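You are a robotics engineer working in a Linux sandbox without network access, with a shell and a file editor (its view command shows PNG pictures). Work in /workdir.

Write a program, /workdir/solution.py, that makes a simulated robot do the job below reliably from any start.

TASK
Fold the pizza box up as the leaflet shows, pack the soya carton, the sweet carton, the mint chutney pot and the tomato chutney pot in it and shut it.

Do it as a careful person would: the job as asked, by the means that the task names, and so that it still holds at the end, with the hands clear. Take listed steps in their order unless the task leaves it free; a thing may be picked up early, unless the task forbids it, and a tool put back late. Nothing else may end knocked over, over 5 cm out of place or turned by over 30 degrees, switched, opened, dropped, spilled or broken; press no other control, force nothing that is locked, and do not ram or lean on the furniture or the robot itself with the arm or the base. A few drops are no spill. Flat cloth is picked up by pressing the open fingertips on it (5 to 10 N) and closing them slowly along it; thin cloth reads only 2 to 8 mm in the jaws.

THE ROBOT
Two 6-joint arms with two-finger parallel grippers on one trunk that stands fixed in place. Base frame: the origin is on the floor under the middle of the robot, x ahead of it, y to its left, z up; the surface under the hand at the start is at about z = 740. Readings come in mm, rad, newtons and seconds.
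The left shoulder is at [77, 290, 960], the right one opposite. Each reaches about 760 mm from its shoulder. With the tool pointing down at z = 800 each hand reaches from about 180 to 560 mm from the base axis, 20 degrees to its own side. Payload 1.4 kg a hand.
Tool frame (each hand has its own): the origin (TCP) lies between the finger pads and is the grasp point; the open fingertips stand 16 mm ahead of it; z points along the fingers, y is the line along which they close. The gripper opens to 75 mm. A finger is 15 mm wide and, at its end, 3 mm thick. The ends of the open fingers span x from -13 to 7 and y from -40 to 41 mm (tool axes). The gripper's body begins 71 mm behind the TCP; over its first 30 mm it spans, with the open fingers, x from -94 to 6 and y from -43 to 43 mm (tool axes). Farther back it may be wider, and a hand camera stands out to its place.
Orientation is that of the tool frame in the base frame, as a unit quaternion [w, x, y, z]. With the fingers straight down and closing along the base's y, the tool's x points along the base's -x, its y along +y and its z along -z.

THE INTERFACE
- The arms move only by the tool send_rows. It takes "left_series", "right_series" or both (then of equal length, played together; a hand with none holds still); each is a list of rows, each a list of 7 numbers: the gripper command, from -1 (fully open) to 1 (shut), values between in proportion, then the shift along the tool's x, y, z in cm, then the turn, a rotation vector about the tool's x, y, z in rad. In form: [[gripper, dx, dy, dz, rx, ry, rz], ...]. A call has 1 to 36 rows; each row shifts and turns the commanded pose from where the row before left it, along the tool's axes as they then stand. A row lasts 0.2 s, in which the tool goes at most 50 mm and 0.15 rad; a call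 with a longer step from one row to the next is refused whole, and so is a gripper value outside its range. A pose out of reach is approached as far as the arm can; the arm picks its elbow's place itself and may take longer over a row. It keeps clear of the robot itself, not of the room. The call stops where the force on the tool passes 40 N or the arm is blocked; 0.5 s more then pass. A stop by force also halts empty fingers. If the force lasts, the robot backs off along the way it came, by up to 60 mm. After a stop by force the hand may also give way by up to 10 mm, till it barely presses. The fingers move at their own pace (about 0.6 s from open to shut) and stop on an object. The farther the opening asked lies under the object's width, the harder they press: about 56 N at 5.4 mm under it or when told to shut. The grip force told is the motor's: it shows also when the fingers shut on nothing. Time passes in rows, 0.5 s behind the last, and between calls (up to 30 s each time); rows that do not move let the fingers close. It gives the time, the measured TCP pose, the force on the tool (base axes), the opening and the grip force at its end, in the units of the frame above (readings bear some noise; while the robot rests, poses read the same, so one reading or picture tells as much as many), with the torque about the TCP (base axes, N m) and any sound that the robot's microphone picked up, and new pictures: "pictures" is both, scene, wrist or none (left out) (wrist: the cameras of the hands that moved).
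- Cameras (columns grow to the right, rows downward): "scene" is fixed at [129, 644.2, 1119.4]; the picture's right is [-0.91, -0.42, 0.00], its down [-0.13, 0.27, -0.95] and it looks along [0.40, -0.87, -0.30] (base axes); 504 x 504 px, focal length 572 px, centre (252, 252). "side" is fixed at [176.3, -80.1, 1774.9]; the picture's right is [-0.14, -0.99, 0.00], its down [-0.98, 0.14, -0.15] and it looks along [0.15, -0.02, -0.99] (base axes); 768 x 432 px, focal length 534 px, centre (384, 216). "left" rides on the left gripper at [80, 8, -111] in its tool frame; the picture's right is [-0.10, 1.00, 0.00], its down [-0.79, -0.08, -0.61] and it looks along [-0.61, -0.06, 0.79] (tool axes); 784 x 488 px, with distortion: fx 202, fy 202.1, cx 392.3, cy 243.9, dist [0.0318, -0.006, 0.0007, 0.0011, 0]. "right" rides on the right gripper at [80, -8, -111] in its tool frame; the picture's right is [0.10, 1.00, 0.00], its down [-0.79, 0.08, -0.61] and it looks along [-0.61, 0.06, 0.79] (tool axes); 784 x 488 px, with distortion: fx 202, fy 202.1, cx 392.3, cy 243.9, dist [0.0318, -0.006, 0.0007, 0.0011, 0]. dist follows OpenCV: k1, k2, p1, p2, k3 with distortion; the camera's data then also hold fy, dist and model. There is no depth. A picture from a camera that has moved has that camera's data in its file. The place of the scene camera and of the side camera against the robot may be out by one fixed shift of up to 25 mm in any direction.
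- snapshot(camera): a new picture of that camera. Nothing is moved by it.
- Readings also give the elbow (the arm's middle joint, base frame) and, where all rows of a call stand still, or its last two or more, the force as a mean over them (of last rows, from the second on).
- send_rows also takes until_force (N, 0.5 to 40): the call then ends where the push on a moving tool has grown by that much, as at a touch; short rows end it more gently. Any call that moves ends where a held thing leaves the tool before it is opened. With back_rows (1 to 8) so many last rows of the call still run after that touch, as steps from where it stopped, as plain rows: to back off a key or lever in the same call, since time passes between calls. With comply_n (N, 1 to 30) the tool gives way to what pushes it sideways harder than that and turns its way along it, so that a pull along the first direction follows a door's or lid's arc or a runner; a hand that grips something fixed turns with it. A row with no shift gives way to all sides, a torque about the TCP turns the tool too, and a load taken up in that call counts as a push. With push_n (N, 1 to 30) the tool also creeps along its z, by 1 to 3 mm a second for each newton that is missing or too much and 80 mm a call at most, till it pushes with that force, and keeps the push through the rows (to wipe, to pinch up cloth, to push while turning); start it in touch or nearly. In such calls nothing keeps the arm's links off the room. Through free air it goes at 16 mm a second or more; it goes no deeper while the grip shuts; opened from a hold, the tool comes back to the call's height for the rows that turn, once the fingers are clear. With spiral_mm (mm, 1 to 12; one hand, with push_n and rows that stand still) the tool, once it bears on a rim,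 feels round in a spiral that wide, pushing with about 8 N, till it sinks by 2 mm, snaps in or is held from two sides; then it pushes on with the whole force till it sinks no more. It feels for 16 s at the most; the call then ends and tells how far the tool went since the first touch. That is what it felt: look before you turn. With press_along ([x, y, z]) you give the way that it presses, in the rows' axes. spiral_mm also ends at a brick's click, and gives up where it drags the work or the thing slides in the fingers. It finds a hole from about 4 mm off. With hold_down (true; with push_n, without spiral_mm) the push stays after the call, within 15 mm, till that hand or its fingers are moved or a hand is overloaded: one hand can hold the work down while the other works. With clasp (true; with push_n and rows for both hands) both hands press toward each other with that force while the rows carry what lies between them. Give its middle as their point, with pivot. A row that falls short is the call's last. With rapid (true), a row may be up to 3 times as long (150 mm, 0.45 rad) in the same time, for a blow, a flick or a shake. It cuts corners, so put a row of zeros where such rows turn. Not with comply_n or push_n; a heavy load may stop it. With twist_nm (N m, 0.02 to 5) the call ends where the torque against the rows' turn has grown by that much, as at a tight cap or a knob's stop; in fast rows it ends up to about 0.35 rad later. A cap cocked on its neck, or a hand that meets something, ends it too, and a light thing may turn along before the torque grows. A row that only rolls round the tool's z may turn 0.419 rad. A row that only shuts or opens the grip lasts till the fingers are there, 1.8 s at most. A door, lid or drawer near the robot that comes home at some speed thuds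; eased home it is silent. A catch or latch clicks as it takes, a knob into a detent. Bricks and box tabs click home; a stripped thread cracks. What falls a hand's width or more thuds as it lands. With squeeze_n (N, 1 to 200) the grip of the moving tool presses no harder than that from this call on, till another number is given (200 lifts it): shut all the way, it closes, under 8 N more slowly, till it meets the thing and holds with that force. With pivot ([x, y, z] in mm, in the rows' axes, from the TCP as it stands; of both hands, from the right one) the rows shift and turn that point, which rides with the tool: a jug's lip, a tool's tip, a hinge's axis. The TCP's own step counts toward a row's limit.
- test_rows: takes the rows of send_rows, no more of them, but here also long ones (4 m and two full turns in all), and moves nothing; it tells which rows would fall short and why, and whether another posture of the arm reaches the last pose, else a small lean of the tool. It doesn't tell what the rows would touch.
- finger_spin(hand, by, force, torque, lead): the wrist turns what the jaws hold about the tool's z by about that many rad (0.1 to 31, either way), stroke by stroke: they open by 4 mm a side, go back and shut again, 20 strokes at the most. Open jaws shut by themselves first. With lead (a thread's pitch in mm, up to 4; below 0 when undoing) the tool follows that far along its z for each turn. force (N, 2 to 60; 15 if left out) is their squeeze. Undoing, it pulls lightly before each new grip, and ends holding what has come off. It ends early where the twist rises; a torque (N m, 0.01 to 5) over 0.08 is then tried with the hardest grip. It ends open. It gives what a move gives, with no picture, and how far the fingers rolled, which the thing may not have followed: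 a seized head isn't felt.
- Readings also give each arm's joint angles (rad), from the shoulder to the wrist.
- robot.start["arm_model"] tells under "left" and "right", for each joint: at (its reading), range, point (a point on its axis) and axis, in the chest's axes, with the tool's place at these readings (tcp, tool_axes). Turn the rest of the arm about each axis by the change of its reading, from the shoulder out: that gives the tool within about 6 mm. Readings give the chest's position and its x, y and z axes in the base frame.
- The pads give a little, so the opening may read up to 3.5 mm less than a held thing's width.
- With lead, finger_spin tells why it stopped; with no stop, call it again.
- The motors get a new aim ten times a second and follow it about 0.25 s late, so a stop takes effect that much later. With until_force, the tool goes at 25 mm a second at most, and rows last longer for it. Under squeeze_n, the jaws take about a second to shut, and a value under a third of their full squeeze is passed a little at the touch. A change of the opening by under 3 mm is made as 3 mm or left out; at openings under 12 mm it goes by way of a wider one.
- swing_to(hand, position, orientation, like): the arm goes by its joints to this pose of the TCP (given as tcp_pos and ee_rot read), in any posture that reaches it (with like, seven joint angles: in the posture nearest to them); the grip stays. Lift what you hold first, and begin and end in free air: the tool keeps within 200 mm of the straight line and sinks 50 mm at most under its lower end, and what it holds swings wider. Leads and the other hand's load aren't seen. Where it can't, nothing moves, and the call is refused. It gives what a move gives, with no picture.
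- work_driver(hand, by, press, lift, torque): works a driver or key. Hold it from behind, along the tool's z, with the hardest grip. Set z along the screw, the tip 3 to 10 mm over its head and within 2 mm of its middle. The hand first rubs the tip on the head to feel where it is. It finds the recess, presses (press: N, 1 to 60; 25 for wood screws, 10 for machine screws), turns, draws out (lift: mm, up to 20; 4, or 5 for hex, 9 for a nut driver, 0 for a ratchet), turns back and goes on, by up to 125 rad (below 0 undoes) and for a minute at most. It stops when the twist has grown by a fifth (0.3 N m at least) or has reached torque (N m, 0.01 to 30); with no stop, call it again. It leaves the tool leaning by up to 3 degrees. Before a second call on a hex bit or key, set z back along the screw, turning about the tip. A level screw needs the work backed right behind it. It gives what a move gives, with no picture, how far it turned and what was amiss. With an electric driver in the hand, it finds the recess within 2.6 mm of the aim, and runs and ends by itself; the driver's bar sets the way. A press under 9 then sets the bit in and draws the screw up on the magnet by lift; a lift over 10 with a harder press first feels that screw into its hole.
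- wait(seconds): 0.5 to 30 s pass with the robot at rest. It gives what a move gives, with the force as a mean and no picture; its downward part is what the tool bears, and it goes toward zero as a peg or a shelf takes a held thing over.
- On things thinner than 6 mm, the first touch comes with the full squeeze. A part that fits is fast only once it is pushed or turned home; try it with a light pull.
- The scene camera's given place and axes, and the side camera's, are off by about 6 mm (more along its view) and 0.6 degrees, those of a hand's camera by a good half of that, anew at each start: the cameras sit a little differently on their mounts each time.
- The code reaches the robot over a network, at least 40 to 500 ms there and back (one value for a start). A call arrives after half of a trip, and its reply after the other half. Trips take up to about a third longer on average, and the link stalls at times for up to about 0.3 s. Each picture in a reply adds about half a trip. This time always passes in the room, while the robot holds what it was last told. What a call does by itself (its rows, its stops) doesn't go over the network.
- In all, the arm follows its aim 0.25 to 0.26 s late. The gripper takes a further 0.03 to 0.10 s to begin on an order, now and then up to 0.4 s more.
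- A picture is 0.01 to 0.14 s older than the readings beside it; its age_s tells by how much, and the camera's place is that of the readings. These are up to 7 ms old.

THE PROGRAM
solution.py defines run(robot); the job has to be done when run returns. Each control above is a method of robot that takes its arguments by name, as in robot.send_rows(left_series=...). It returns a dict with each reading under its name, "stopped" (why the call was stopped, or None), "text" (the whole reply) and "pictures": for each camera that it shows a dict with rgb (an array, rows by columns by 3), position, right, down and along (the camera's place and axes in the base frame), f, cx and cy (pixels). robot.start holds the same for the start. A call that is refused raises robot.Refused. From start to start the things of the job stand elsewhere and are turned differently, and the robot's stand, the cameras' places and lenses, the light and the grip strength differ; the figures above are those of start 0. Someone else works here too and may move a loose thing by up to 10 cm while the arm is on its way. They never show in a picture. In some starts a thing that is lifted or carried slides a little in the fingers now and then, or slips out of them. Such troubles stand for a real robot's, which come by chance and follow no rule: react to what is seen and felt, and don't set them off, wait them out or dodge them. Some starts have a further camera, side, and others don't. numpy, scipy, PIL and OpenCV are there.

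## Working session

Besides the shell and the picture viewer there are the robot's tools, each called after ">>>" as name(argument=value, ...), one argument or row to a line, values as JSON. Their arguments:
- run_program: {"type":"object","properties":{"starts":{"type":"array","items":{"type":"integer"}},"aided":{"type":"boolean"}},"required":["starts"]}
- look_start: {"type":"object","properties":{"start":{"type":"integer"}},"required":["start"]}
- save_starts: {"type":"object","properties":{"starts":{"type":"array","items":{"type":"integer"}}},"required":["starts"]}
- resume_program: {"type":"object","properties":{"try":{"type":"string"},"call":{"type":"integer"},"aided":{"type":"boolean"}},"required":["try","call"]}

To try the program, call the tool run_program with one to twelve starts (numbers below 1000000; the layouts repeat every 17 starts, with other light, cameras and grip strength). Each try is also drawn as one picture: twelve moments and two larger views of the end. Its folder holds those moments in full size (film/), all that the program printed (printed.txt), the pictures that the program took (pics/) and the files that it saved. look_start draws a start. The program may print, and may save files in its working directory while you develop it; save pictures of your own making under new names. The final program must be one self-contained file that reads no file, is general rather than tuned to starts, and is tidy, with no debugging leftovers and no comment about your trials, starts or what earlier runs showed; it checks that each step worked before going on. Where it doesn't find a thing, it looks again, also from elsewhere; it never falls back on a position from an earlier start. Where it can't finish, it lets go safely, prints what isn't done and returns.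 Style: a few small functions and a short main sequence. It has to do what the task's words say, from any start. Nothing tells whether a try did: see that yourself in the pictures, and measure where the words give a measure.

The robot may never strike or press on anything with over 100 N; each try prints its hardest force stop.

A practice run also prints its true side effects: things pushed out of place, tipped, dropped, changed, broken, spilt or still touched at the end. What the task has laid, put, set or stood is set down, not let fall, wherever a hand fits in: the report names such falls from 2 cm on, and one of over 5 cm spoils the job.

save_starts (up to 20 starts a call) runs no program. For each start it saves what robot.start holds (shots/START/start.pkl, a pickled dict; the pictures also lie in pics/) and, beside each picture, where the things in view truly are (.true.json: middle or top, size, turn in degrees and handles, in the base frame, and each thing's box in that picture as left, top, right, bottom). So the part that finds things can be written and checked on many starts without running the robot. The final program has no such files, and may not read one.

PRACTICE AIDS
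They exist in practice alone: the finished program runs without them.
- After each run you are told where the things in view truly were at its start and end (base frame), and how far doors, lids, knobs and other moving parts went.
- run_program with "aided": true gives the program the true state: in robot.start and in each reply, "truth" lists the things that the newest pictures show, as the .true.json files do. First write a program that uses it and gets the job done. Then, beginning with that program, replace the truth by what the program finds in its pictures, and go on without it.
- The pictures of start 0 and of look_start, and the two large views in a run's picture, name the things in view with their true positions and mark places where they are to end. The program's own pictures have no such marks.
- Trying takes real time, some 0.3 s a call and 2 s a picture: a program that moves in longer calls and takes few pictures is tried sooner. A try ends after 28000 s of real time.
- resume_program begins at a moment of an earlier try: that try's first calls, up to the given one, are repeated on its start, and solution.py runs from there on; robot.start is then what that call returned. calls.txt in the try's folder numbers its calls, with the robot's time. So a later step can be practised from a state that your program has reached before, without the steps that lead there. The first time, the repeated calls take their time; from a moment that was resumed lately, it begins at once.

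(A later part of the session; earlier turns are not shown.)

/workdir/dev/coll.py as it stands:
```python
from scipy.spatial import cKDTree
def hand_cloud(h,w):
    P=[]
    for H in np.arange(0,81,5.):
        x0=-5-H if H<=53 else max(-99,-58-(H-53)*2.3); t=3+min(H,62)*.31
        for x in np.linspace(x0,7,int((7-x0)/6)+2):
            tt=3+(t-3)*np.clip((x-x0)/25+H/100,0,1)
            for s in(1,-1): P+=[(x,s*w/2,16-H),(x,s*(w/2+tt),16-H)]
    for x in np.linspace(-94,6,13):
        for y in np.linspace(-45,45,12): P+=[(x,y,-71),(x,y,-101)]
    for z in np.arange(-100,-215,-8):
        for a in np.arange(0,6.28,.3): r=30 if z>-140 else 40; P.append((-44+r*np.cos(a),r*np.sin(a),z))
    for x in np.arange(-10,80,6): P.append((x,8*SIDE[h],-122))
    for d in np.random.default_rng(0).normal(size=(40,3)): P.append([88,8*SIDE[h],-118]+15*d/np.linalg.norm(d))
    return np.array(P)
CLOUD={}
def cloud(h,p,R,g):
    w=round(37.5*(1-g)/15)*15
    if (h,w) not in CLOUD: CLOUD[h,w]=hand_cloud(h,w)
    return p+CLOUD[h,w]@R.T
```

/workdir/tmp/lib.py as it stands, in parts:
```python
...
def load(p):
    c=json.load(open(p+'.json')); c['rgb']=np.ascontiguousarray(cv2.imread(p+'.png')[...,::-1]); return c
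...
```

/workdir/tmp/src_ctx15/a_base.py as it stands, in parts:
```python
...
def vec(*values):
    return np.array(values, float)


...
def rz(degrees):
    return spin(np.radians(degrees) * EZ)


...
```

View /workdir/runs/116_start64/film.png

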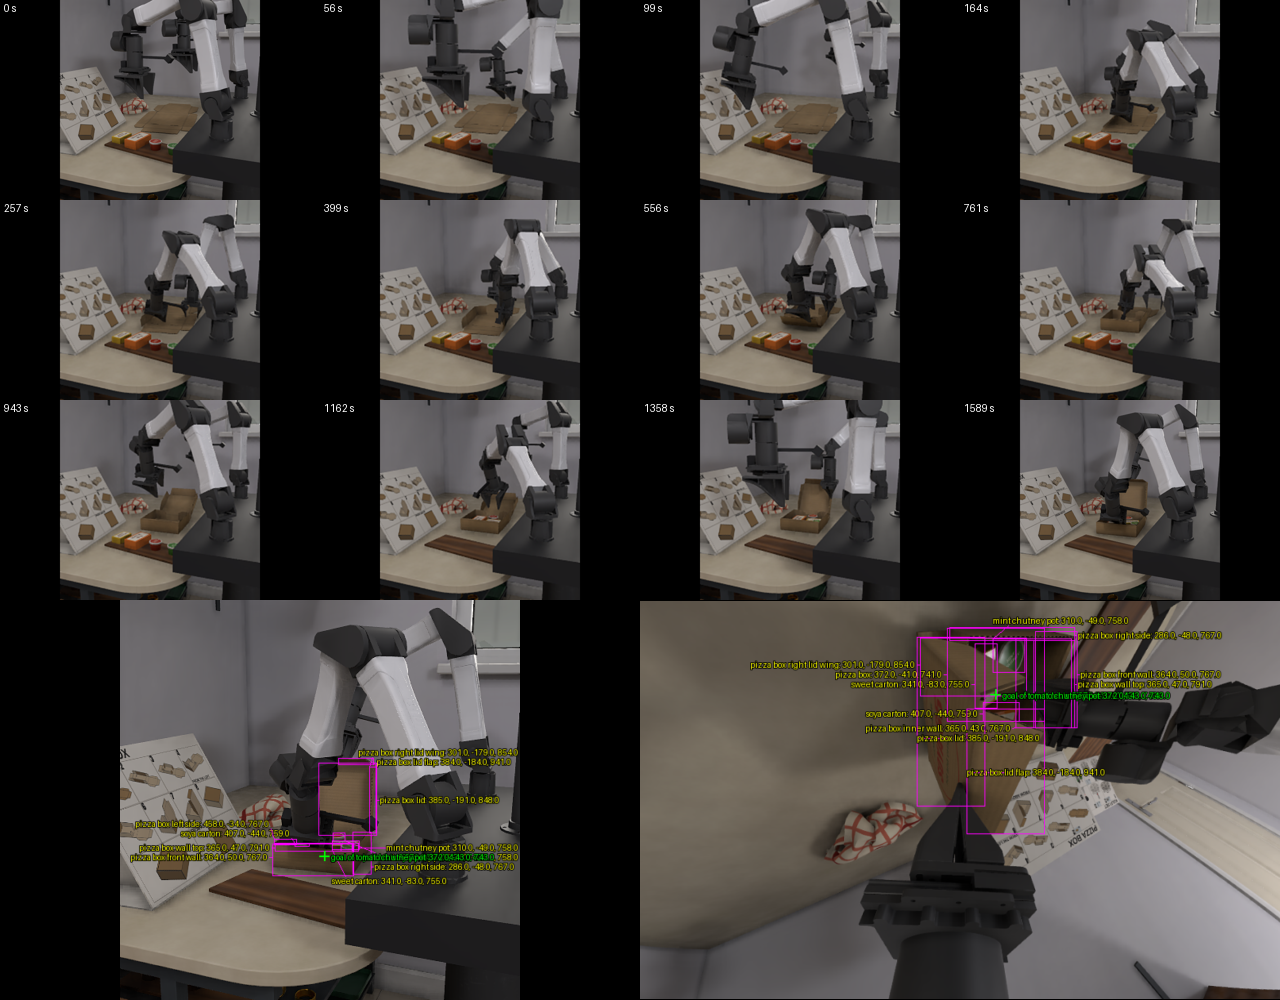

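```bash
cd /workdir && cat tmp/show.py; cat lg; cat tmp/lg.py | head -60; cat dev/harness.py; cat dev/all.py; cat mk; cat build
```

```text
# show.py cols scale run:start:hand:call ...
exec(open('/workdir/tmp/replay.py').read())
cols,k=int(sys.argv[1]),float(sys.argv[2]); I=[]; C={}
for a in sys.argv[3:]:
    run,s,h,n=a.split(':'); h={'r':'right','l':'left'}[h]; key=(int(run),int(s),h)
    if key not in C: C[key]=pics(*key)
    p=min(C[key],key=lambda p:abs(p['n']-int(n))); im=cv2.resize(p['rgb'][:,100:684,::-1],None,fx=k,fy=k,interpolation=cv2.INTER_AREA); cv2.putText(im,f"{s}:{p['n']}",(4,16),0,.55,(0,255,255),1); I.append(im)
while len(I)%cols: I.append(I[0]*0)
cv2.imwrite('tmp/a.png',np.vstack([np.hstack(I[i:i+cols]) for i in range(0,len(I),cols)]))
#!/usr/bin/env python3
# lg run start from to hand creases...
exec(open('/workdir/tmp/lib.py').read())
run,st,a,b=map(int,sys.argv[1:5]); h={'r':'right','l':'left'}[sys.argv[5]]; want=sys.argv[6:]
AB={'right side':'side+','left side':'side-','right front ear':'fe+','left front ear':'fe-','right back ear':'be+','left back ear':'be-','front wall':'front','wall top':'top','inner wall':'inner','back wall':'back','right lid wing':'w+','left lid wing':'w-','lid flap':'flap'}
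d=f'runs/{run:03d}_start{st}'; L=pickle.load(open(d+'/log.pkl','rb')); j=restore(run,'end',f'start{st}'); W=j.world; T={}; prev=None; OFF=vec(*eval(os.environ.get('OFF','0,0,0')))
for e in L:
    r=e['r']
    for t in r.get('truth') or []: n=t['name'].replace('pizza box ',''); T[AB.get(n,n)]=t
    if e['n']<=a and prev and prev['fn'][-1]=='look' and e['fn'][-1]!='look': B=T['pizza box']; OFF=e['box']-vec(*B['centre'][:2],B['yaw']%360)
    prev=e
    if a<=e['n']<=b and h+'_tcp_pos' in r and (os.environ.get('ALL') or e['fn'][0] not in('settle','travel')):
        arm=getattr(j,h); j.reply=r; cmd,arm.force,arm.at,sl=e['cmd'][h]; arm.slack[0]=sl; p,R=arm.pose(); w=r[h+'_gripper_width']; B=T['pizza box']; A=rz(B['yaw']+OFF[2]); o=vec(*B['centre'][:2],740)+vec(*OFF[:2],0)
        f=lambda v:','.join('%.0f'%x for x in v).replace('-0','0')
        tips=' '.join(f(t) for t in sorted(((p+R@(TIP+k*w/2*EY)-o)@A for k in (-1,1)),key=lambda t:np.hypot(t[0],t[1]))) if os.environ.get('TWO') else f((p+R@TIP-o)@A)
        print(e['n'],e['fn'][e['fn'][0] in('stand','travel','bear_down')][:6],tips,'L',f(np.degrees(np.arcsin(-(A.T@R)[:2,2]))),'w%.0f g%.0f'%(w,r[h+'_grip_force']),'F',f(-vec(*r[h+'_force'])@A),'B',f([*B['centre'][:2],B['yaw']%360,B['tilt']]),*['%.0f'%T[n]['now'] if n in T else '?' for n in want])
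import sys; sys.path.insert(0,'/workdir/dev')
from fit0 import *
np.set_printoptions(precision=1)
exec(open('dev/coll.py').read()); STATE=None; exec(open('dev/x.py').read())
run=glob.glob(f'runs/{int(sys.argv[1]):03d}_*')[0]; L={l['n']:l for l in pickle.load(open(run+'/log.pkl','rb'))}; h=sys.argv[4] if len(sys.argv)>4 else 'right'
for n in range(int(sys.argv[2]),int(sys.argv[3])+1):
    l=L[n]; r=l['r']
    if h+'_tcp_pos' not in r: continue
    x=X.__new__(X); x.__dict__.update(pickle.loads(l['state'])); x.r=r; w=x.w(h); p,R=x.pose(h); pr,Rr=x.ref[h][:2]
    print(n,*[x.pt(h,(0,s*w/2,16)) for s in(-1,1)],'z',(x.B.T@R[:,2]*57.3)[:2],'ref',x.B.T@(pr+Rr@TIP-x.o),(x.B.T@Rr[:,2]*57.3)[:2],'x',(x.B.T@R[:,0])[:2].round(),'F',(x.B.T@r[h+'_force']).round(),'w',w)
import pickle
np.set_printoptions(precision=1, suppress=True, linewidth=170)
AB={'right side':'side+','left side':'side-','right front ear':'fe+','left front ear':'fe-','right back ear':'be+','left back ear':'be-','front wall':'front','wall top':'top','inner wall':'inner','back wall':'back','right lid wing':'w+','left lid wing':'w-','lid flap':'flap'}
def who():
    import sys; f=sys._getframe(); o=[]
    while f: o.append(f.f_code.co_name); f=f.f_back
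    return [n for n in o if n not in('who','note','f','call','move','follow','send')][:4]
class Spy:
    def __init__(s,robot): s.r=robot; s.start=robot.start; s.Refused=robot.Refused; s.n=0; s.T={}; s.seen={}; s.near=99; s.cps={}; s.log=[]; s.job=None; s.note({k:v for k,v in robot.start.items() if 'hand' not in k})
    def note(s,r):
        for t in r.get('truth') or []: s.T[t['name'].replace('pizza box ','')]=t
        s.log.append(dict(n=s.n,cmd=s.job and {a.hand:(a.command,a.force,a.at,a.slack[0]) for a in(s.job.left,s.job.right)},box=s.job and s.job.world.state[:3].copy(),fn=who(),r={k:v for k,v in r.items() if k not in('pictures','text','arm_model')}))
        for k,v in r.items():
            if not (k.startswith(('left_','right_','chest','stop')) or 'allow a turn' in k or k in('t','text','truth','pictures','arm_model','taken')): print('  ##',s.n,k,':',str(v)[:160])
        if r.get('stopped'): print('  ## stopped',s.n,r['stopped'][11:90])
    def __getattr__(s,name):
        def f(**k):
            r=getattr(s.r,name)(**k); s.n+=1; s.note(r); return r
        return f
    def news(s):
        o=''
        for n,t in s.T.items():
            if 'now' in t and abs(s.seen.get(n,0)-t['now'])>=.8: s.seen[n]=t['now']; o+=f" {AB.get(n,n)}={t['now']:.0f}"
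        b=s.T.get('pizza box')
        if b:
            v=np.r_[b['centre'][:2],b['centre'][2]-741,b['yaw']%360,b['tilt']]
            if abs(v-s.seen.get('box',0)).max()>1.3: s.seen['box']=v; o+=' box(%s)'%','.join('%.0f'%a for a in v)
        if s.near<20: o+=f' near{s.near:.0f}'
        s.near=99; return o
SPY=None
def D(*a,quiet=False):
    if not (quiet and QUIET): print(SPY.n,*[round(float(x),1) if isinstance(x,(float,np.floating)) else x for x in a],SPY.news())
QUIET=True
def check_hands(arm,q):
    o=arm.job.left if arm.hand=='right' else arm.job.right; a,b=arm.pose(q),o.pose(o.meant)
    if np.linalg.norm(a[0]-b[0])<330:
        d=cKDTree(cloud(o.hand,*b,1-o.jaws/37.5)).query(cloud(arm.hand,*a,1-arm.jaws/37.5),distance_upper_bound=60)[0].min(); SPY.near=min(SPY.near,d)
        if d<5: print(f'  ## hands {d:.0f}',arm.hand,a[0])
def cp(name):
    j=SPY.job; SPY.cps[name]=(SPY.n,pickle.dumps(dict(n=SPY.n,T=SPY.T,seen=SPY.seen,world=j.world.__dict__,snacks={k.name:v for k,v in j.snacks.items()},
        extra={k:v for k,v in j.__dict__.items() if k not in('robot','reply','world','left','right','snacks')},reply={k:v for k,v in j.reply.items() if k.startswith(('left','right'))},arms={a.hand:{k:v for k,v in a.__dict__.items() if k not in('job','world','home')} for a in(j.left,j.right)})))
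def truepose(arm):
    W=arm.world; pic=arm.picture(); g=W.camera_at_box(pic,W.state)
    ch,_,sup=match_box(pic,g,np.diag(vec(8,8,8,.04,.04,.04)**2),W.angles,W.doubts,W.card_limit(pic)); pc,C=nudged(g,ch)
    m,M=nudged(pic['mount'],W.state[SLOTS[arm.hand]][-6:]); R=C@M.T; return pc-R@m,R,sum(sup.values())
def peek(cam='side'):
    SPY.snapshot(camera=cam); D('peek')
def run(robot):
    global SPY
    SPY=Spy(robot); st=STATE and min(map(pickle.loads,STATE),key=lambda s:sum(np.abs(vec(*s['reply'][k])-robot.start.get(k,0)).sum() for k in('left_tcp_pos','right_tcp_pos')))
    if st: SPY.start={**st['reply'],**robot.start}
    j=SPY.job=Job(SPY)
    if st:
        SPY.n=st['n']; SPY.T={**st['T'],**SPY.T}; SPY.seen=st['seen']; j.world.__dict__.update(st['world']); j.__dict__.update(st['extra'])
        j.snacks={k:st['snacks'][k.name] for k in SNACKS if k.name in st.get('snacks',{})}
        for a in(j.left,j.right): a.__dict__.update(st['arms'][a.hand])
    try: experiment(j)
    except Exception:
        import traceback,sys; e=sys.exc_info(); print('EXC',repr(e[1])[:150],[f'{f.name}:{f.lineno}' for f in traceback.extract_tb(e[2])][1:])
    try: D('end t=%.0f'%j.reply.get('t',0)); cp('end'); pickle.dump(SPY.cps,open('cps.pkl','wb')); pickle.dump(SPY.log,open('log.pkl','wb')); pickle.dump(SNK,open('snk.pkl','wb'))
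    except Exception as e: print('TAIL',repr(e)[:200])
    print('\n'*3000+' '*3000)
NEW=set()
_spot=spot; SNK=[]
def spot(snack,p,cam,*a):
    if 'kept' not in p and all(s.name in SPY.T for s in SNACKS):
        p['kept']=1; SNK.append(dict(fn=who()[2][:6],n=SPY.n,pic={**{k:v for k,v in p.items() if k not in('rgb','smooth')},'jpg':cv2.imencode('.webp',p['rgb'],[cv2.IMWRITE_WEBP_QUALITY,101])[1]},cam=cam,T=[SPY.T[s.name] for s in SNACKS]))
    return _spot(snack,p,cam,*a)

def true_item(snack):
    t=SPY.T.get(snack.name)
    return '' if not t else 'T(%.0f,%.0f,%.0f,%.0f t%.0f)'%(*t['centre'][:2],t['foot_top_z'][1],t['yaw']%180,t['tilt'])
LAST=99
def experiment(j):
    for i,(what,step) in enumerate(STEPS):
        if i<getattr(j,'done',0) or i>LAST: continue
        persist(j,step); j.done=i+1; D('=== %d'%i,what,'t=%.0f'%j.reply['t']); cp('s%d'%i)
#!/usr/bin/env python3
# mk exp [run:checkpoint:start ...]
import sys,pickle,glob,os
os.chdir('/workdir'); st=[]
for a in sys.argv[2:]:
    run,name,start=(a.split(':')+[''])[:3]
    d=glob.glob(f'runs/{int(run):03d}_start'+(start or '*'))[0]; n,s=pickle.load(open(d+'/cps.pkl','rb'))[name]; print(d[5:],n); st.append(s)
src=''.join(open(f).read() for f in sorted(glob.glob('src/[a-z]_*.py')))
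open('solution.py','w').write(src+f'\nSTATE={st!r}\n'+''.join(open(f'dev/{n}.py').read() for n in ['coll','harness',sys.argv[1]]))
compile(open('solution.py').read(),'solution.py','exec')
#!/usr/bin/env python3
import glob,os,re,sys
os.chdir('/workdir')
parts=[''.join(l for l in open(f) if not l.rstrip().endswith('#dev')).strip('\n') for f in sorted(glob.glob('src/[a-z]_*.py'))]
s=re.sub(r'\n{4,}','\n\n\n','\n\n\n'.join(parts))+'\n'; out=sys.argv[1] if sys.argv[1:] else 'solution.py'
compile(s,out,'exec'); open(out,'w').write(s); print(out,s.count('\n'),'lines; longest',max(map(len,s.split('\n'))))
for n in re.findall(r'^\s*(?:def|class) (\w+)|^([A-Z_]+) =',s,re.M):
    n=n[0] or n[1]
    if len(re.findall(r'\b'+n+r'\b',s))<2 and n not in('run','__init__'): print('unused',n)
print(set(re.findall(r'\b(?:D\(|SCORE|NEW\b|SPY|trace\b|check_hands|cp\(|true_item)',s)))
```

```bash
cd /workdir && ls -d runs/*_start{8,25,42,14,31,48,15,32,49} 2>/dev/null | sort | tr '\n' ' '; for r in 104 105 106 107 108 109 110; do W=110 ./sm $r 2>/dev/null | cut -c1-900; done
```

```text
runs/075_start8 runs/078_start14 runs/081_start14 runs/081_start15 runs/081_start8 runs/082_start15 runs/082_start25 runs/082_start31 runs/083_start31 runs/084_start14 runs/084_start8 runs/085_start14 runs/086_start8 runs/087_start14 runs/088_start14 runs/089_start8 runs/090_start8 runs/091_start14 runs/096_start32 runs/100_start14 runs/101_start14 runs/102_start8 runs/103_start14 runs/104_start8 runs/105_start8 runs/106_start8 runs/107_start8 runs/108_start8 runs/109_start8 runs/110_start8 runs/116_start48 runs/116_start49 
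104_start8
66 towel [523 -419 760] 2321 [537.0, -428.0, 758]|83 grip 1 lid=-0|84 pull 2 46 [-6 3 1] [0 -0 23] [-28 27 9]|85 pull 2 51 [-7 2 1] [1 0 22] [-28 27 9]|86 pull 2 55 [-5 2 1] [0 0 23] [-28 27 9]|87 pull 2 58 [-5 2 0] [1 -1 22] [-28 27 9]|88 pull 4 68 [-7 2 0] [0 0 23] [-28 27 9]|89 pull 4 72 [-8 5 2] [0 -1 22] [-28 27 9]|90 pull 4 74 [-10 4 1] [-0 -1 22] [-28 27 9]|92 pull 6 77 [-4 4 0] [0 2 22] [-27 27 7] back=1|94 pull 8 80 [-7 6 1] [1 -0 21] [-28 27 8] @366,-93,192|96 pull 10 86 [-9 8 -1] [3 -2 19] [-28 28 8] back=2 @367,-95,193|98 pull 10 88 [-9 7 1] [2 -2 20] [-28 28 8]| ## stopped 100 row 2 (left hand): the force on the tool passed its limit at 40 N (the readings|103 fin @380,-117,198|EXC Stopped('stopped in row 2 (left hand): the force on the tool passed its limit at 40 N (the readings are fr|103 end t=233|

105_start8
223 L @376,-111,186|225 towel [544 -447 760] 2963 [559.0, -444.0, 757]|231 s 2 s-=90 @374,-111,187|239 grip [-149 359 14] 0|240 pull 2 54 38 [-0 0 -1] [2 -2 -0] [-86 -41 15] 0|241 pull 2 65 25 [-4 2 2] [3 -1 0] [-86 -41 15] 0|242 pull 2 76 23 [-4 1 2] [2 -1 -0] [-86 -41 15] 0|243 pull 2 88 24 [-4 3 2] [4 -1 0] [-86 -41 15] 0|244 pull 2 100 23 [-4 2 2] [3 -1 0] [-86 -41 15] 0|245 pull 2 112 23 [-3 2 2] [2 -0 0] [-86 -41 15] 0|246 pull 2 124 24 [-2 2 1] [3 -2 -0] [-86 -41 15] 0|247 pull 2 136 24 [-4 2 1] [2 -1 -0] [-86 -41 15] 0|248 pull 2 148 23 [-4 3 2] [3 -1 -0] [-86 -41 15] 0|249 pull 2 153 20 [-8 9 3] [2 -2 0] [-86 -41 15] 0|251 pull 5 157 18 [-4 12 1] [2 -4 3] [-89 -42 15] 0|253 pull 8 160 18 [-7 17 0] [2 -4 6] [-86 -50 15] 0 s-=88 @371,-104,188|255 pull 11 165 17 [-5 20 -0] [3 -6 8] [-86 -53 16] 0 @371,-100,188|257 pull 14 170 17 [-6 25 -1] [2 -6 9] [-86 -59 16] 0 s-=87 @370,-95,188

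106_start8
224 L @384,-69,186|226 towel [545 -420 760] 3319 [559.0, -409.0, 758]|232 s 2 s-=90|242 grip [-133 371 4] 6|243 pull 2 44 12 [0 2 0] [3 -2 -1] [-91 -35 21] 5 box(389,-73,3,187,1)|245 pull 5 50 12 [-4 5 1] [2 -3 2] [-93 -39 20] 5 @388,-71,188|247 pull 8 60 14 [-8 7 1] [5 -6 4] [-92 -40 19] 5 flap=-1|249 pull 8 64 12 [-9 10 2] [4 -8 2] [-92 -40 19] 5 @390,-74,190|251 pull 11 71 13 [-6 11 0] [3 -8 4] [-93 -39 19] 5|253 pull 14 77 13 [-7 14 1] [6 -12 2] [-93 -39 20] 5 flap=-2 @391,-77,192|255 pull 17 82 12 [-10 17 1] [6 -14 -0] [-94 -38 21] 6| ## stopped 257 row 4 (right hand): the held thing left the tool; the commanded pose is now the|262 fin front=1 s-=86 @376,-44,190|EXC Stopped('the right hand fell short') ['experiment:1902', 'follow:721', 'move:689']|262 end t=556|

107_start8
221 L @383,-70,186|223 towel [548 -417 760] 3159 [560.0, -410.0, 757]|228 s 2 s-=90|239 grip [-136 368 4] 4|240 105 77 [-90 424 24] [1 5 -3] 5 back=2|241 70 85 [-34 427 28] [5 4 -3] 5 s-=91 @373,-69,182|245 35 140 [58 411 28] [6 6 -2] 5 lid=2 flap=-1 @357,-67,175|246 0 135 [65 367 63] [3 -3 -1] 4 lid=7 flap=1|247 -35 122 [43 299 59] [-3 -8 5] 5 lid=0 flap=48 @359,-56,176|248 0 132 [62 356 43] [2 2 -0] 4 flap=17|249 50 126 [36 426 18] [0 10 3] 5 s-=89 flap=6 @350,-72,178|250 100 97 [-79 447 12] [-9 11 6] 5 flap=4 @366,-88,188|251 140 101 [-144 419 16] [-4 2 2] 4 s-=88 flap=9|252 175 111 [-180 360 21] [-6 -0 2] 4 flap=12 @371,-87,190|254 210 140 [-192 282 27] [-6 -3 2] 4 front=1 s-=92 lid=3 w-=0 box(375,-84,7,191,4)|255 245 144 [-145 226 46] [4 -6 0] 5 front=2 s-=95 lid=12 w-=-3 box(377,-76,13,189,8)|256 280 137 [-71 211 66] [7 -8 3] 5 front=1 s-=88 back=-0 lid=27 @369,-66,184|257 245 134 

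108_start8
396 L s-=90 @351,44,182|398 towel [498 -323 760] 2836 [503.0, -321.0, 754]|404 grip [-166 376 6] 6|417 pull 0 85 [3 -1 -1] [1 0 22] [-6 348 12] 4 lid=0 flap=4 @367,-30,179|418 pull 0 107 [0 1 -3] [-0 1 20] [-6 348 12] 4|419 pull 0 127 [-3 2 -3] [1 0 22] [-6 348 12] 4 flap=6|420 pull 0 138 [-4 2 -5] [-1 0 21] [-6 348 12] 4 flap=12|421 pull 3 147 [-6 3 -8] [0 -0 20] [-6 348 12] 4 flap=19|422 pull 6 158 [-6 3 -11] [1 1 21] [-6 348 12] 4 flap=26 @364,-29,180|423 pull 9 176 [-4 3 -10] [-2 1 22] [2 354 16] 4 be+=87 w+=6 be-=87 box(375,-41,9,184,6)|424 pull 9 218 [-1 2 -4] [-2 -1 23] [17 359 12] 4 be+=94 back=-1 w+=30 flap=11 box(374,-43,44,189,30)|425 pull 9 251 [-7 4 -8] [-4 -1 22] [17 359 12] 4 be+=90 w+=50 flap=9 box(356,-46,67,188,50)|425 quit|427 fin|427 end t=894|

109_start8
398 L s-=91 @353,40,182|400 towel [497 -322 760] 3145 [504.0, -316.0, 754]| ## hands 3 left [489 -118 901]| ## hands 1 left [467 -162 893]| ## hands 1 left [440 -205 885]| ## hands 2 left [408 -245 877]| ## hands 0 left [372 -283 870]| ## hands 4 left [371 -284 846]| ## 401 left hand out of reach, approached as far as the arm can : row 21 (row 21: the arm would meet the othe|EXC Stuck('the robot refused a move: it found no way there; nothing moved') ['experiment:1896', 'pin:858', 'co|401 end t=855 near0|

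110_start8
393 L s-=90 @353,43,182|395 towel [497 -322 760] 3133 [505.0, -318.0, 754]|416 grip [-155 384 6] 4 back=6 lid=-33 be-=86 flap=16 box(355,39,18,182,11)|418 pull 0 120 [5 -1 -1] [-0 0 21] [-36 339 12] 4|419 pull 0 140 [2 0 -2] [-0 1 22] [-35 339 12] 3|420 pull 0 151 [-4 2 -6] [-1 1 22] [-36 339 12] 3|421 pull 3 163 [-6 4 -7] [0 -1 21] [-35 339 12] 3|422 pull 3 175 [2 1 -4] [0 1 22] [-35 339 12] 3|423 pull 3 181 [-9 4 -9] [0 0 22] [-35 339 12] 2|424 pull 6 187 [-7 4 -11] [0 1 22] [-35 340 14] 2 lid=-32 flap=11 box(360,38,18,181,11)|425 pull 9 195 [-4 5 -12] [0 1 21] [-36 343 18] 2 lid=-31 flap=1 box(365,37,19,180,11)|425 quit|427 fin|427 end t=893|
```

```bash
cd /workdir && cat tmp/replay.py tmp/lib.py tmp/st1.py | cut -c1-260
```

```text
exec(open('/workdir/tmp/lib.py').read())
def pics(run,start,hand,count=999):
    d=f'runs/{run:03d}_start{start}'; L=[e for e in pickle.load(open(d+'/log.pkl','rb')) if hand+'_tcp_pos' in e['r']]; o=[]; fs=sorted(glob.glob(d+f'/pics/*_{hand}.png'),key=lambda f:int(os.path.basename(f).split('_')[0]))
    st=pickle.load(open(f'shots/{start%17}/start.pkl','rb')); m=labelled(st['pictures'][hand],hand,st)['mount'][0]; C=np.array([p+R@m for p,R in(reading(e['r'],hand) for e in L)]); k=1
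    for f in [f for f in fs if '/000_' not in f][:count]:
        p=load(f[:-4]); dd=np.linalg.norm(C[k:]-p['position'],axis=1); k+=np.flatnonzero(dd<dd.min()+.15)[0]; e=L[k]
        o.append(dict(labelled(p,hand,e['r'],e['cmd'][hand][3]),n=e['n'],fn=e['fn'],box=e['box'],miss=dd.min()))
    return o
def surveyed(P,turns=np.arange(110,251,6.)):
    W=World(); W.learn_fingertips(P); W.search(P[0],turns); print([W.see(p,80) for p in P],W.state[:3]); return W
import glob,json,pickle,time,sys,os
os.chdir('/workdir')
for f in sorted(glob.glob('/workdir/src/[a-z]_*.py')): exec(compile(open(f).read(),f,'exec'))
np.set_printoptions(precision=1,suppress=True,linewidth=170)
def load(p):
    c=json.load(open(p+'.json')); c['rgb']=np.ascontiguousarray(cv2.imread(p+'.png')[...,::-1]); return c
def draw(W,pic,pose=None):
    im=np.ascontiguousarray(pic['rgb'][...,::-1]); pose=pose or W.camera_at_box(pic,W.state)
    for u in project(pic,pose,silhouette(W.angles,pose[0])[2]):
        if np.isfinite(u).all(): cv2.circle(im,tuple((u*8).round().astype(int)),5,(255,0,0),-1,cv2.LINE_AA,3)
    return im
def D(*a,**k): pass
def check_hands(*a): pass
class Mock:
    def __init__(s,r): s.start=r
def restore(run,name,suf=''):
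    d=glob.glob(f'runs/{run:03d}_*{suf}')[0]; st=pickle.loads(pickle.load(open(d+'/cps.pkl','rb'))[name][1]); j=Job(Mock(st['reply'])); j.world.__dict__.update(st['world']); j.__dict__.update(st['extra'])
    for a in(j.left,j.right): a.__dict__.update(st['arms'][a.hand])
    j.snacks={k:st['snacks'][k.name] for k in SNACKS if k.name in st.get('snacks',{})}; j.T=st['T']
    return j
NEW=set()
def true_item(s): return ''
exec(open('/workdir/tmp/lib.py').read())
rows={s.name:[] for s in SNACKS}
for d in sorted(glob.glob('runs/*')):
    n=int(os.path.basename(d)[:3])
    if n<88 or not os.path.exists(d+'/log.pkl'): continue
    L=pickle.load(open(d+'/log.pkl','rb')); T={}; k=0; out=''; rel=False; done=set(); wing={}
    for e in L:
        for t in e['r'].get('truth') or []:
            T[t['name']]=t
            if 'now' in t and ('wing' in t['name'] or t['name'].endswith('side')):
                if 'tuck_lid' not in e['fn'] and 'tucked' not in wing: wing[t['name'][10:]]=t['now']
        if 'tuck_lid' in e['fn']: wing['tucked']=1
        if 'release' in e['fn']: rel=True
        elif rel and 'look' in e['fn'] and e['r'].get('truth') and 'pizza box' in T:
            rel=False; b=T['pizza box']
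            for s in SNACKS:
                t=T.get(s.name)
                if not t: continue
                p=(vec(*t['centre'])-b['centre'])@rz(b['yaw'])
                if abs(p[:2]).max()<90 and s.name not in done:
                    done.add(s.name); dd=np.r_[p[:2]-s.place[:2], 0 if s.round else wrap(2*(t['yaw']-b['yaw']-s.place[2]))/2]; rows[s.name].append(dd); out+=' %s %3.0f,%3.0f,%3.0f'%(s.name[:2],*dd)
    if out: print(os.path.basename(d),out,'| w+ %.1f w- %.1f s+ %.1f s- %.1f'%tuple(wing.get(k,0) for k in('right lid wing','left lid wing','right side','left side')), 'JAM' if 'does not slip' in open(d+'/printed.txt').read() else '')
for k,v in rows.items(): print(k,np.median(v,0),np.std(v,0))
```

```bash
cd /workdir && cat > tmp/tw2.py <<'E'
exec(open('/workdir/tmp/lib.py').read())
for d in sys.argv[1:]:
    d='runs/'+d
    if not os.path.exists(d+'/log.pkl'): print(d,'no log'); continue
    L=pickle.load(open(d+'/log.pkl','rb')); T={}; last=None; out=[]; lb=None
    for e in L:
        tr={t['name']:t for t in e['r'].get('truth') or []}; T.update(tr)
        if 'towel' in tr and 'pizza box' in T:
            c=vec(*tr['towel']['centre']); b=T['pizza box']; rel=(c-vec(*b['centre']))@rz(b['yaw'])
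            if last is None or np.linalg.norm(c-last)>15 or np.linalg.norm(rel-lb)>25: last=c; lb=rel; out.append('%d %s (%.0f,%.0f,%.0f) r(%.0f,%.0f)'%(e['n'],(e['fn'] or ['-'])[-1][:6],*c,*rel[:2]))
    print(d,len(L),' | '.join(out))
E
python3 tmp/tw2.py 081_start8 081_start14 081_start15 082_start15 082_start25 082_start31 083_start31 096_start32 116_start49 116_start48; sed -n 1,12p runs/116_start49/printed.txt
```

```text
runs/081_start8 95 11 place_ (751,-218,762) r(-105,354) | 16 find_t (717,-297,761) r(-124,335) | 27 find_t (679,-407,760) r(-127,330)
runs/081_start14 52 11 place_ (698,-264,763) r(-153,283) | 17 find_t (624,-352,762) r(-166,247) | 25 find_t (609,-349,761) r(-171,244) | 26 find_t (580,-377,760) r(-173,236) | 40 survey (589,-391,760) r(-167,223)
runs/081_start15 91 8 survey (698,-264,763) r(-177,225) | 53 survey (656,-266,760) r(-248,361) | 78 survey (656,-266,760) r(-378,152)
runs/082_start15 283 8 survey (698,-264,763) r(-177,225) | 18 place_ (688,-286,759) r(-199,124) | 20 find_t (621,-304,758) r(-212,155) | 180 place_ (629,-301,758) r(-237,162) | 228 place_ (629,-301,758) r(-211,139)
runs/082_start25 474 11 find_t (751,-218,762) r(-105,354) | 15 find_t (681,-359,762) r(-122,341) | 25 find_t (590,-487,761) r(-122,335) | 171 turn_e (564,-477,761) r(-123,346) | 383 lock_f (531,-446,761) r(-123,364) | 403 bend (500,-446,760) r(-122,357) | 416 bend (470,-446,758) r(-131,355) | 418 bend (487,-449,758) r(-135,360) | 453 bend (502,-449,756) r(-115,368) | 458 bend (438,-444,755) r(-128,359) | 460 bend (459,-444,756) r(-126,363) | 470 bend (428,-436,754) r(-118,362)
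runs/082_start31 328 11 find_t (698,-264,763) r(-153,283) | 14 find_t (598,-383,762) r(-166,245) | 192 turn_e (583,-385,761) r(-175,249)
runs/083_start31 559 11 find_t (698,-264,763) r(-153,283) | 15 find_t (599,-383,762) r(-168,242) | 50 persis (666,-298,759) r(-162,241) | 65 persis (687,-280,758) r(-154,259) | 97 bend (625,-405,760) r(-166,247) | 109 bend (575,-404,760) r(-169,245) | 119 raise_ (610,-400,759) r(-163,253) | 340 clear_ (595,-401,758) r(-171,252) | 438 lock_f (573,-356,758) r(-165,285) | 484 persis (592,-409,757) r(-168,252)
runs/096_start32 676 10 find_t (698,-264,763) r(-177,225) | 45 find_t (688,-286,759) r(-199,126) | 47 persis (666,-298,758) r(-223,144) | 79 experi (692,-247,780) r(-265,95) | 80 experi (694,-246,757) r(-268,94) | 188 turn_e (691,-248,756) r(-281,140) | 266 raise_ (691,-248,756) r(-277,112) | 364 persis (691,-248,756) r(-284,186)
runs/116_start49 59 8 find_t (698,-264,763) r(-177,225) | 22 find_t (688,-282,760) r(-201,142) | 28 persis (633,-315,759) r(-210,149) | 54 experi (689,-272,778) r(-189,213) | 55 experi (690,-272,759) r(-189,213)
runs/116_start48 66 12 find_t (698,-264,763) r(-153,283) | 19 persis (611,-380,762) r(-167,251) | 42 find_t (610,-403,761) r(-164,233) | 61 experi (689,-259,776) r(-147,267) | 62 experi (694,-257,759) r(-145,270)
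10 survey 6 [458.6 -88.1 190.5]  box(478,-81,1,192,0)
11 towel [ 675.3 -261.9  760. ] 2308 [698.0, -264.0, 763.0] 
11 shove [ -90. -151.] -104.5 115 [ 433.5 -200.7  191.8] 
18 shoved [ 2.2 -0.6  1.3]  box(458,-194,1,194,0)
21 look 0/239 [ 439.4 -199.2  192.2] 
21 shove [-83. 313.] -177.8 95 [ 423.6 -174.7  177.3] 
28 shoved [-9.2  3.4 -1. ]  w-=2 box(423,-166,1,180,0)
31 look 0/169 [ 406.  -172.   178.4] 
37 survey 6 [ 402.8 -170.7  178.8] 
47 survey 9 [ 418.9 -162.7  180. ] 
47 joined [ 403.5 -173.1  178.4] 
49 === 0 find the blank and the snacks t=144 
```

```bash
cd /workdir && for r in 84 85 86 87 88 89 90 91 100 101 102 103; do W=90 ./sm $r 2>/dev/null | cut -c1-620; done
```

```text
084_start0
10 survey 6 [366 -186 202] @365,-182,203|11 towel [648 -358 760] 2357 [648.0, -364.0, 763]|18 L|24 L @349,-218,187|30 L|36 survey 6 [383 -215 181]|46 survey 9 [396 -235 176]|46 joined [390 -244 176]|48 ==0 t137|49 towel [640 -368 760] 2434 [643.0, -365.0, 762]|50 ==1 t141|51 L|61 L @406,-202,184|68 L|83 edge 1 42 0|95 edge 27 57 8 s-=41|109 peak 79/0 86/1 91/4 110/4 131/4 135/4 135/4 136/4 135/5 136/6 12 s-=142 fe-=-16 be-=-1|113 L s-:81 s-=81 fe-=-2 be-=-2|124 edge 1 45 0 s+=1|136 edge 27 46 11 s+=33|148 MISHAP the right hand fell short s+=57|157 L s+:58|159 L|173 peak 90/3 112/0 129/-2 143/-3 144/-4 145/-3 6 s+
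084_start1
10 survey 6 [391 -132 207] @392,-124,209|11 towel [690 -316 760] 2384 [698.0, -314.0, 763]|18 L|24 survey 6 [386 -192 189]|34 survey 9 [381 -187 189]|34 joined [385 -186 189]|36 ==0 t106|37 towel [690 -308 760] 2391 [698.0, -315.0, 763]|38 ==1 t110|39 L|53 edge 27 56 9 s-=38|68 peak 76/-1 87/0 94/3 118/4 132/4 135/4 134/4 136/4 138/4 140/4 12 fe-=-16 s-=142 be-=-1|72 L s-:82 fe-=-3 s-=81 be-=-3| ## stopped 86 row 4 (right hand): the force on the tool passed its limit at 40 N (the rea|87 MISHAP stopped in row 4 (right hand): the force on the tool passed its limit at 40 N (t|96 L s+:2 @389,-184,190|98 L|114 edge 18
084_start11
10 survey 6 [457 -151 162] @470,-152,162|11 towel [689 -352 760] 2492 [698.0, -364.0, 763]|21 L|30 L @398,-223,181|36 survey 6 [382 -206 183]|46 survey 9 [382 -223 180]|46 joined [386 -223 180]|48 ==0 t130|49 towel [686 -354 760] 2449 [698.0, -364.0, 763]|50 ==1 t134|51 L|59 L @413,-185,184|78 edge 27 44 0 s-=7|94 peak 64/-7 69/-7 88/-2 121/1 136/0 137/0 138/0 139/0 139/0 141/1 12 s-=142 be-=-16 fe-=|98 L s-:82 s-=82 be-=-3 fe-=-3 @411,-186,183|114 edge 27 43 0 s+=6|126 peak 48/-8 107/-4 141/-13 152/5 3 s+=18 @413,-186,184|130 L s+:19|144 edge 27 47 8 s+=54|162 peak 83/2 89/1 102/4 117/4 131/3 139/2 141/2 143/2 1
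084_start12
11 survey 6 [509 -139 162] @515,-134,162|12 towel [742 -264 760] 2647 [748.0, -264.0, 763]|18 L|27 L @460,-185,167|37 L|43 survey 6 [402 -199 182]|53 survey 9 [366 -187 182]|53 joined [384 -179 185]|56 ==0 t155|57 towel [742 -257 760] 2499 [748.0, -264.0, 763]|58 ==1 t159|59 L|76 edge 27 50 8 s-=34 @386,-181,185|92 peak 80/0 91/2 98/2 105/1 111/1 131/0 138/0 139/0 139/0 139/0 140/0 142/0 12 be-=-13 s-|96 L s-:81 be-=-1 s-=80 fe-=-1|113 edge 27 55 9 s+=37|127 peak 60/-4 61/-4 70/-2 92/2 114/1 135/0 140/-1 142/-1 144/-1 9 s+=141 fe+=-13 be+=-13|131 L s+:78 s+=77 fe+=-1 be+=-1|132 ==2 t287|141 L @376,-170,188|155 ea
084_start13
13 survey 6 [382 -179 187] @392,-180,188|14 towel [638 -302 760] 2322 [648.0, -314.0, 763]|20 survey 6 [381 -181 187]|30 survey 9 [387 -179 187]|30 joined [382 -183 186]|35 ==0 t120|36 towel [635 -308 760] 2384 [648.0, -314.0, 763]|37 ==1 t125|38 L|52 edge 27 55 8 s-=39|68 peak 79/-2 87/-2 94/2 114/2 131/2 134/2 135/2 134/2 136/3 137/3 12 fe-=-15 s-=142 be-=-|72 L s-:81 fe-=-2 s-=81 be-=-2|84 edge 18 42 0|94 edge 27 52 8 s+=35|109 peak 72/-4 89/-4 95/1 109/0 125/-1 139/-2 141/-3 142/-3 143/-3 144/-3 145/-3 12 fe+=-1|113 L s+:82 fe+=-1 s+=81 be+=-1|114 ==2 t278|124 L @381,-167,189|136 ear [0 1 1] s-=86 be-=171 @37
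084_start14
10 survey 6 [411 -92 208] @427,-91,209|11 towel [677 -255 760] 2368 [698.0, -264.0, 763]|17 L|23 survey 6 [388 -162 186]|33 survey 9 [395 -166 186]|33 joined [389 -167 185]|35 ==0 t120|36 towel [596 -377 760] 1723 [598.0, -385.0, 762]|43 towel grip 6 25 back=1|46 towel there 6 w-=-3 @416,-147,205|51 towel [638 -285 760] 2397 [662.0, -284.0, 757] lid=2 w-=-1|58 towel grip 7 25 back=0 w-=-2|61 towel there 7 back=1 w-=-1 @425,-138,214|66 towel [677 -258 760] 2360 [700.0, -257.0, 757] lid=1 w-=-0|67 ==1 t199|68 L|76 L lid=-0 box(381,-199,2,197,1)|85 L|91 L| ## stopped 102 row 12 (right hand): the force on the tool pa
084_start4
10 survey 6 [410 -174 183] @415,-174,184|11 towel [640 -356 760] 2410 [648.0, -364.0, 763]|18 L|24 survey 6 [398 -189 185]|34 survey 9 [359 -210 182]|34 joined [392 -188 186]|36 ==0 t111|37 towel [638 -338 760] 2371 [648.0, -364.0, 763]|38 ==1 t116|39 L|52 edge 27 43 0 s-=12 @401,-196,184|70 peak 74/-2 87/-2 92/1 110/3 132/2 135/2 135/2 136/3 136/3 137/3 12 fe-=-14 s-=141 be-=-|74 L s-:81 fe-=-1 s-=81 be-=-1|87 edge 18 43 0|96 edge 18 44 0|101 L s+:1|116 edge 27 48 7 s+=34|131 peak 60/-5 63/-4 80/-2 107/0 130/-2 143/-5 146/-6 148/-6 147/-5 148/-5 11 fe+=-17 s+=1|135 L s+:83 fe+=-4 s+=82 be+=-4|136 ==2 t317|146 L 
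084_start6
10 survey 6 [398 -61 171] @413,-58,172|11 towel [636 -253 760] 2455 [648.0, -264.0, 763]|18 L|24 survey 6 [399 -165 184]|34 survey 9 [410 -169 183]|34 joined [403 -174 183]|36 ==0 t114|37 towel [637 -274 760] 2438 [648.0, -264.0, 763]|38 ==1 t118|39 L|57 edge 18 44 0 s-=5 @415,-163,185|68 edge 27 53 8 s-=44|86 peak 79/1 87/1 92/4 110/4 129/4 133/4 134/5 134/5 134/5 136/5 12 s-=140 be-=-11 fe-=-11|90 L s-:80 s-=80 be-=-1 fe-=-1|102 edge 1 45 0 s+=1|112 edge 27 51 8 s+=34|124 peak 61/-3 65/-2 80/-2 105/0 130/-2 142/-4 143/-4 144/-4 8 s+=139 fe+=-9 be+=-9|128 L s+:78 s+=76 fe+=-0 be+=-0|129 ==2 t280|141 L @387,-158,
084_start8
10 survey 6 [423 -54 222] @426,-42,225|11 towel [739 -227 760] 2197 [751.0, -218.0, 762]|19 L be-=1 @397,-141,214|25 L|33 L|39 survey 6 [374 -185 190]|49 survey 9 [372 -164 192]|49 joined [370 -166 192]|51 ==0 t145|52 towel [598 -455 760] 1534 [583.0, -472.0, 761]|58 towel grip 4 25| ## stopped 60 row 13 (left hand): the force on the tool passed its limit at 40 N (the rea|61 MISHAP stopped in row 13 (left hand): the force on the tool passed its limit at 40 N (t|70 L @387,-144,219|72 towel [678 -315 760] 2465 [696.0, -312.0, 757]|85 towel grip 9 25|88 towel there 9 @402,-133,232|93 towel [739 -254 760] 2340 [750.0

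085_start14
42 L @371,-91,183|43 towel [570 -351 760] 1128 [555.0, -357.0, 761]|51 towel grip 4 25 w-=2|52 pull [-2 -0 -3] [0 0 -1] 4 [554.0, -356.0, 757]|53 pull [-7 0 -7] [-5 1 1] 4 [561.0, -359.0, 756]|54 pull [-20 4 -14] [-8 2 3] 4 [563.0, -360.0, 755] w-=4|55 pull [-33 8 -18] [-11 2 5] 4 [566.0, -360.0, 754] w-=5|56 pull [-42 13 -22] [-15 3 7] 4 [573.0, -361.0, 754] @371,-91,185|57 pull [-29 7 -23] [-10 2 2] 4 [598.0, -368.0, 753] w-=2 @374,-93,186|58 pull [-28 6 -24] [-10 1 0] 3 [616.0, -371.0, 753]|59 pull [-38 9 -28] [-13 2 2] 3 [623.0, -374.0, 752] @369,-91,188|60 pull [-44 12 -31] [-18 3 3] 3 [636.0, -375.0, 752] @

086_start8
57 L|65 L|66 towel None 560 [537.0, -428.0, 758]|EXC TypeError("unsupported operand type(s) for -: 'NoneType' and 'float'") ['experiment:18|71 end t=197 flap=1 w-=1|

087_start14
43 towel [540 -354 760] 2527 [555.0, -357.0, 761]|50 grip 7 w-=2|51 pull 30 [-7 0 -5] [-3 -0 -4] 7 [552.0, -354.0, 768]|52 pull 55 [-15 -0 -15] [-0 -1 -7] 7 [545.0, -353.0, 775] lid=2 w-=4|55 pull 80 [-17 -0 -19] [-2 -0 -7] 7 [542.0, -351.0, 789] lid=10 w-=5|56 pull 105 [-18 -0 -21] [-2 -0 -8] 7 [540.0, -348.0, 804] lid=20|59 pull 130 [-17 -0 -22] [-2 -1 -7] 7 [538.0, -344.0, 825] lid=30|60 pull 155 [-20 0 -26] [1 -0 -9] 7 [534.0, -342.0, 843] lid=38|63 pull 180 [-24 2 -30] [-5 -0 -10] 7 [528.0, -336.0, 861] lid=45|63 end t=171|

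088_start14
43 towel [540 -354 760] 2508 [555.0, -357.0, 761]|50 towel grip 12 25|51 pull [-155 262 31] [1 0 1] [2 0 -2] 11 [553.0, -359.0, 761] back=1|52 pull [-150 293 33] [2 4 3] [-0 0 -0] 11 [551.0, -378.0, 762]|53 pull [-144 319 32] [2 12 2] [-3 4 -0] 11 [545.0, -399.0, 762] back=2|54 pull [-134 343 27] [-1 22 -2] [-4 6 0] 11 [539.0, -412.0, 761]|55 pull [-128 394 29] [-0 6 -0] [-1 1 0] 10 [532.0, -428.0, 758] back=1|56 pull [-124 411 25] [1 23 -4] [-4 6 0] 10 [530.0, -435.0, 757]|57 pull [-117 424 20] [1 44 -9] [-3 10 -0] 10 [527.0, -442.0, 756] back=2|59 towel there 10 @376,-90,191|66 towel [608 -324 760] 1164 [594.0,

089_start8
66 towel [523 -419 760] 2321 [537.0, -428.0, 758]|73 towel grip 5 25|74 pull [-85 349 25] [3 -0 -4] [-0 -0 -2] 5 [541.0, -425.0, 758] back=1|75 pull [-86 353 23] [-3 13 -6] [-5 4 0] 5 [542.0, -428.0, 757]|76 pull [-85 357 19] [-12 27 -10] [-3 5 0] 5 [542.0, -430.0, 755]|77 pull [-86 359 16] [-18 43 -12] [-4 7 1] 5 [542.0, -431.0, 754] flap=-1|EXC Stopped('the right hand fell short') ['experiment:1841', 'move_towel:1548', 'follow:72|79 end t=206|

090_start8
66 towel [523 -419 760] 2332 [537.0, -428.0, 758]|EXC Stuck('the right hand cannot reach [532 -443 852]') ['experiment:1842', 'come_down:849|72 end t=194|

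091_start14
43 towel [540 -354 760] 2477 [555.0, -357.0, 761]|53 grip 4|55 pull 0 12 [-6 3 0] 4 back=1|57 pull 0 20 [-8 4 1] 4|59 pull 4 40 [-6 3 -0] 4|61 end t=171|

100_start14
43 towel [540 -354 760] 2516 [555.0, -357.0, 761]|47 g [-189 277 14] [-0 0 0]|54 grip 3|56 pull 0 5 [-3 1 1] 2 [555.0, -360.0, 754]|58 pull 4 24 [-4 -0 0] 2 [559.0, -372.0, 754]|60 pull 4 38 [-5 2 2] 3 [561.0, -379.0, 754] back=1|62 pull 4 45 [-8 2 3] 3 [562.0, -382.0, 753]|64 pull 4 56 [-7 2 2] 3 [565.0, -391.0, 753]|66 pull 4 61 [-7 3 3] 3 [566.0, -392.0, 753]|68 pull 8 93 [-5 1 2] 2 [585.0, -416.0, 754]|70 pull 8 111 [-11 5 2] 2 [593.0, -427.0, 751]| ## stopped 72 row 3 (left hand): the force on the tool passed its limit at 40 N (the read|75 fin back=0 @386,-112,189|EXC Stopped('stopped in row 3 (left hand): t

101_start14
43 towel [540 -354 760] 2520 [555.0, -357.0, 761]|47 g [-179 272 14] 0|56 grip 1 back=1|58 pull 0 [11 -10 -15] [-7 2 4] 1 [565.0, -380.0, 752]|60 pull 4 [-3 2 -6] [-3 -0 1] 1 [569.0, -384.0, 753]|62 pull 0 [14 -15 -15] [-7 3 4] 1 [573.0, -397.0, 752] back=2|64 pull 4 [7 -4 -12] [-7 1 2] 1 [573.0, -403.0, 753]|66 pull 0 [1 -23 -15] [-1 4 6] 1 [570.0, -416.0, 752]|68 pull 4 [4 -14 -15] [-6 5 3] 1 [568.0, -423.0, 752]|70 pull 0 [1 -43 -15] [-8 8 6] 1 [564.0, -431.0, 751] @373,-92,183|72 pull 4 [4 -37 -15] [-7 9 6] 1 [564.0, -436.0, 751]|74 pull 8 [7 -26 -15] [-7 11 5] 1 [564.0, -444.0, 751] @374,-94,184| ## stopped 

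102_start8
66 towel [523 -419 760] 2316 [537.0, -428.0, 758]|73 g [-107 359 14] 0|81 grip 2 lid=0|83 pull 0 [12 -18 -16] [-8 4 7] 2 [552.0, -441.0, 751]|85 pull 4 [12 1 -13] [-5 3 4] 2 [553.0, -448.0, 751]|87 pull 0 [16 -23 -17] [-11 5 7] 2 [566.0, -454.0, 750]|89 pull 4 [16 -17 -16] [-8 6 3] 2 [567.0, -458.0, 751]|91 pull 8 [18 -5 -17] [-4 7 2] 2 [574.0, -469.0, 751] @367,-95,193|93 pull 0 [7 -45 -17] [-8 8 8] 2 [575.0, -470.0, 751]| ## stopped 95 row 2 (left hand): the force on the tool passed its limit at 40 N (the read|98 fin back=1 @378,-115,198|EXC Stopped('stopped in row 2 (left hand): the force on the tool passed it

103_start14
43 towel [540 -354 760] 2499 [555.0, -357.0, 761]|48 g [-179 272 14] 0|55 grip 1|56 pull 2 [2 2 -12] [-4 1 1] [0 -1 24] 1 [563.0, -383.0, 755] back=1|57 pull 2 [9 -0 -18] [-6 1 1] [2 -2 23] 1 [578.0, -407.0, 754]|58 pull 2 [22 -20 -30] [-8 6 2] [2 -1 22] 1 [579.0, -421.0, 751]|59 pull 6 [22 -13 -29] [-12 8 2] [2 -3 21] 1 [582.0, -426.0, 751] @373,-93,183|60 pull 10 [15 -5 -24] [-11 7 0] [3 -2 22] 1 [590.0, -432.0, 752] @375,-95,185|61 pull 6 [19 -30 -32] [-16 12 4] [2 -2 21] 1 [591.0, -446.0, 751]| ## stopped 62 row 2 (left hand): the force on the tool passed its limit at 40 N (the read|65 fin @387,-114,190|EXC S
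```

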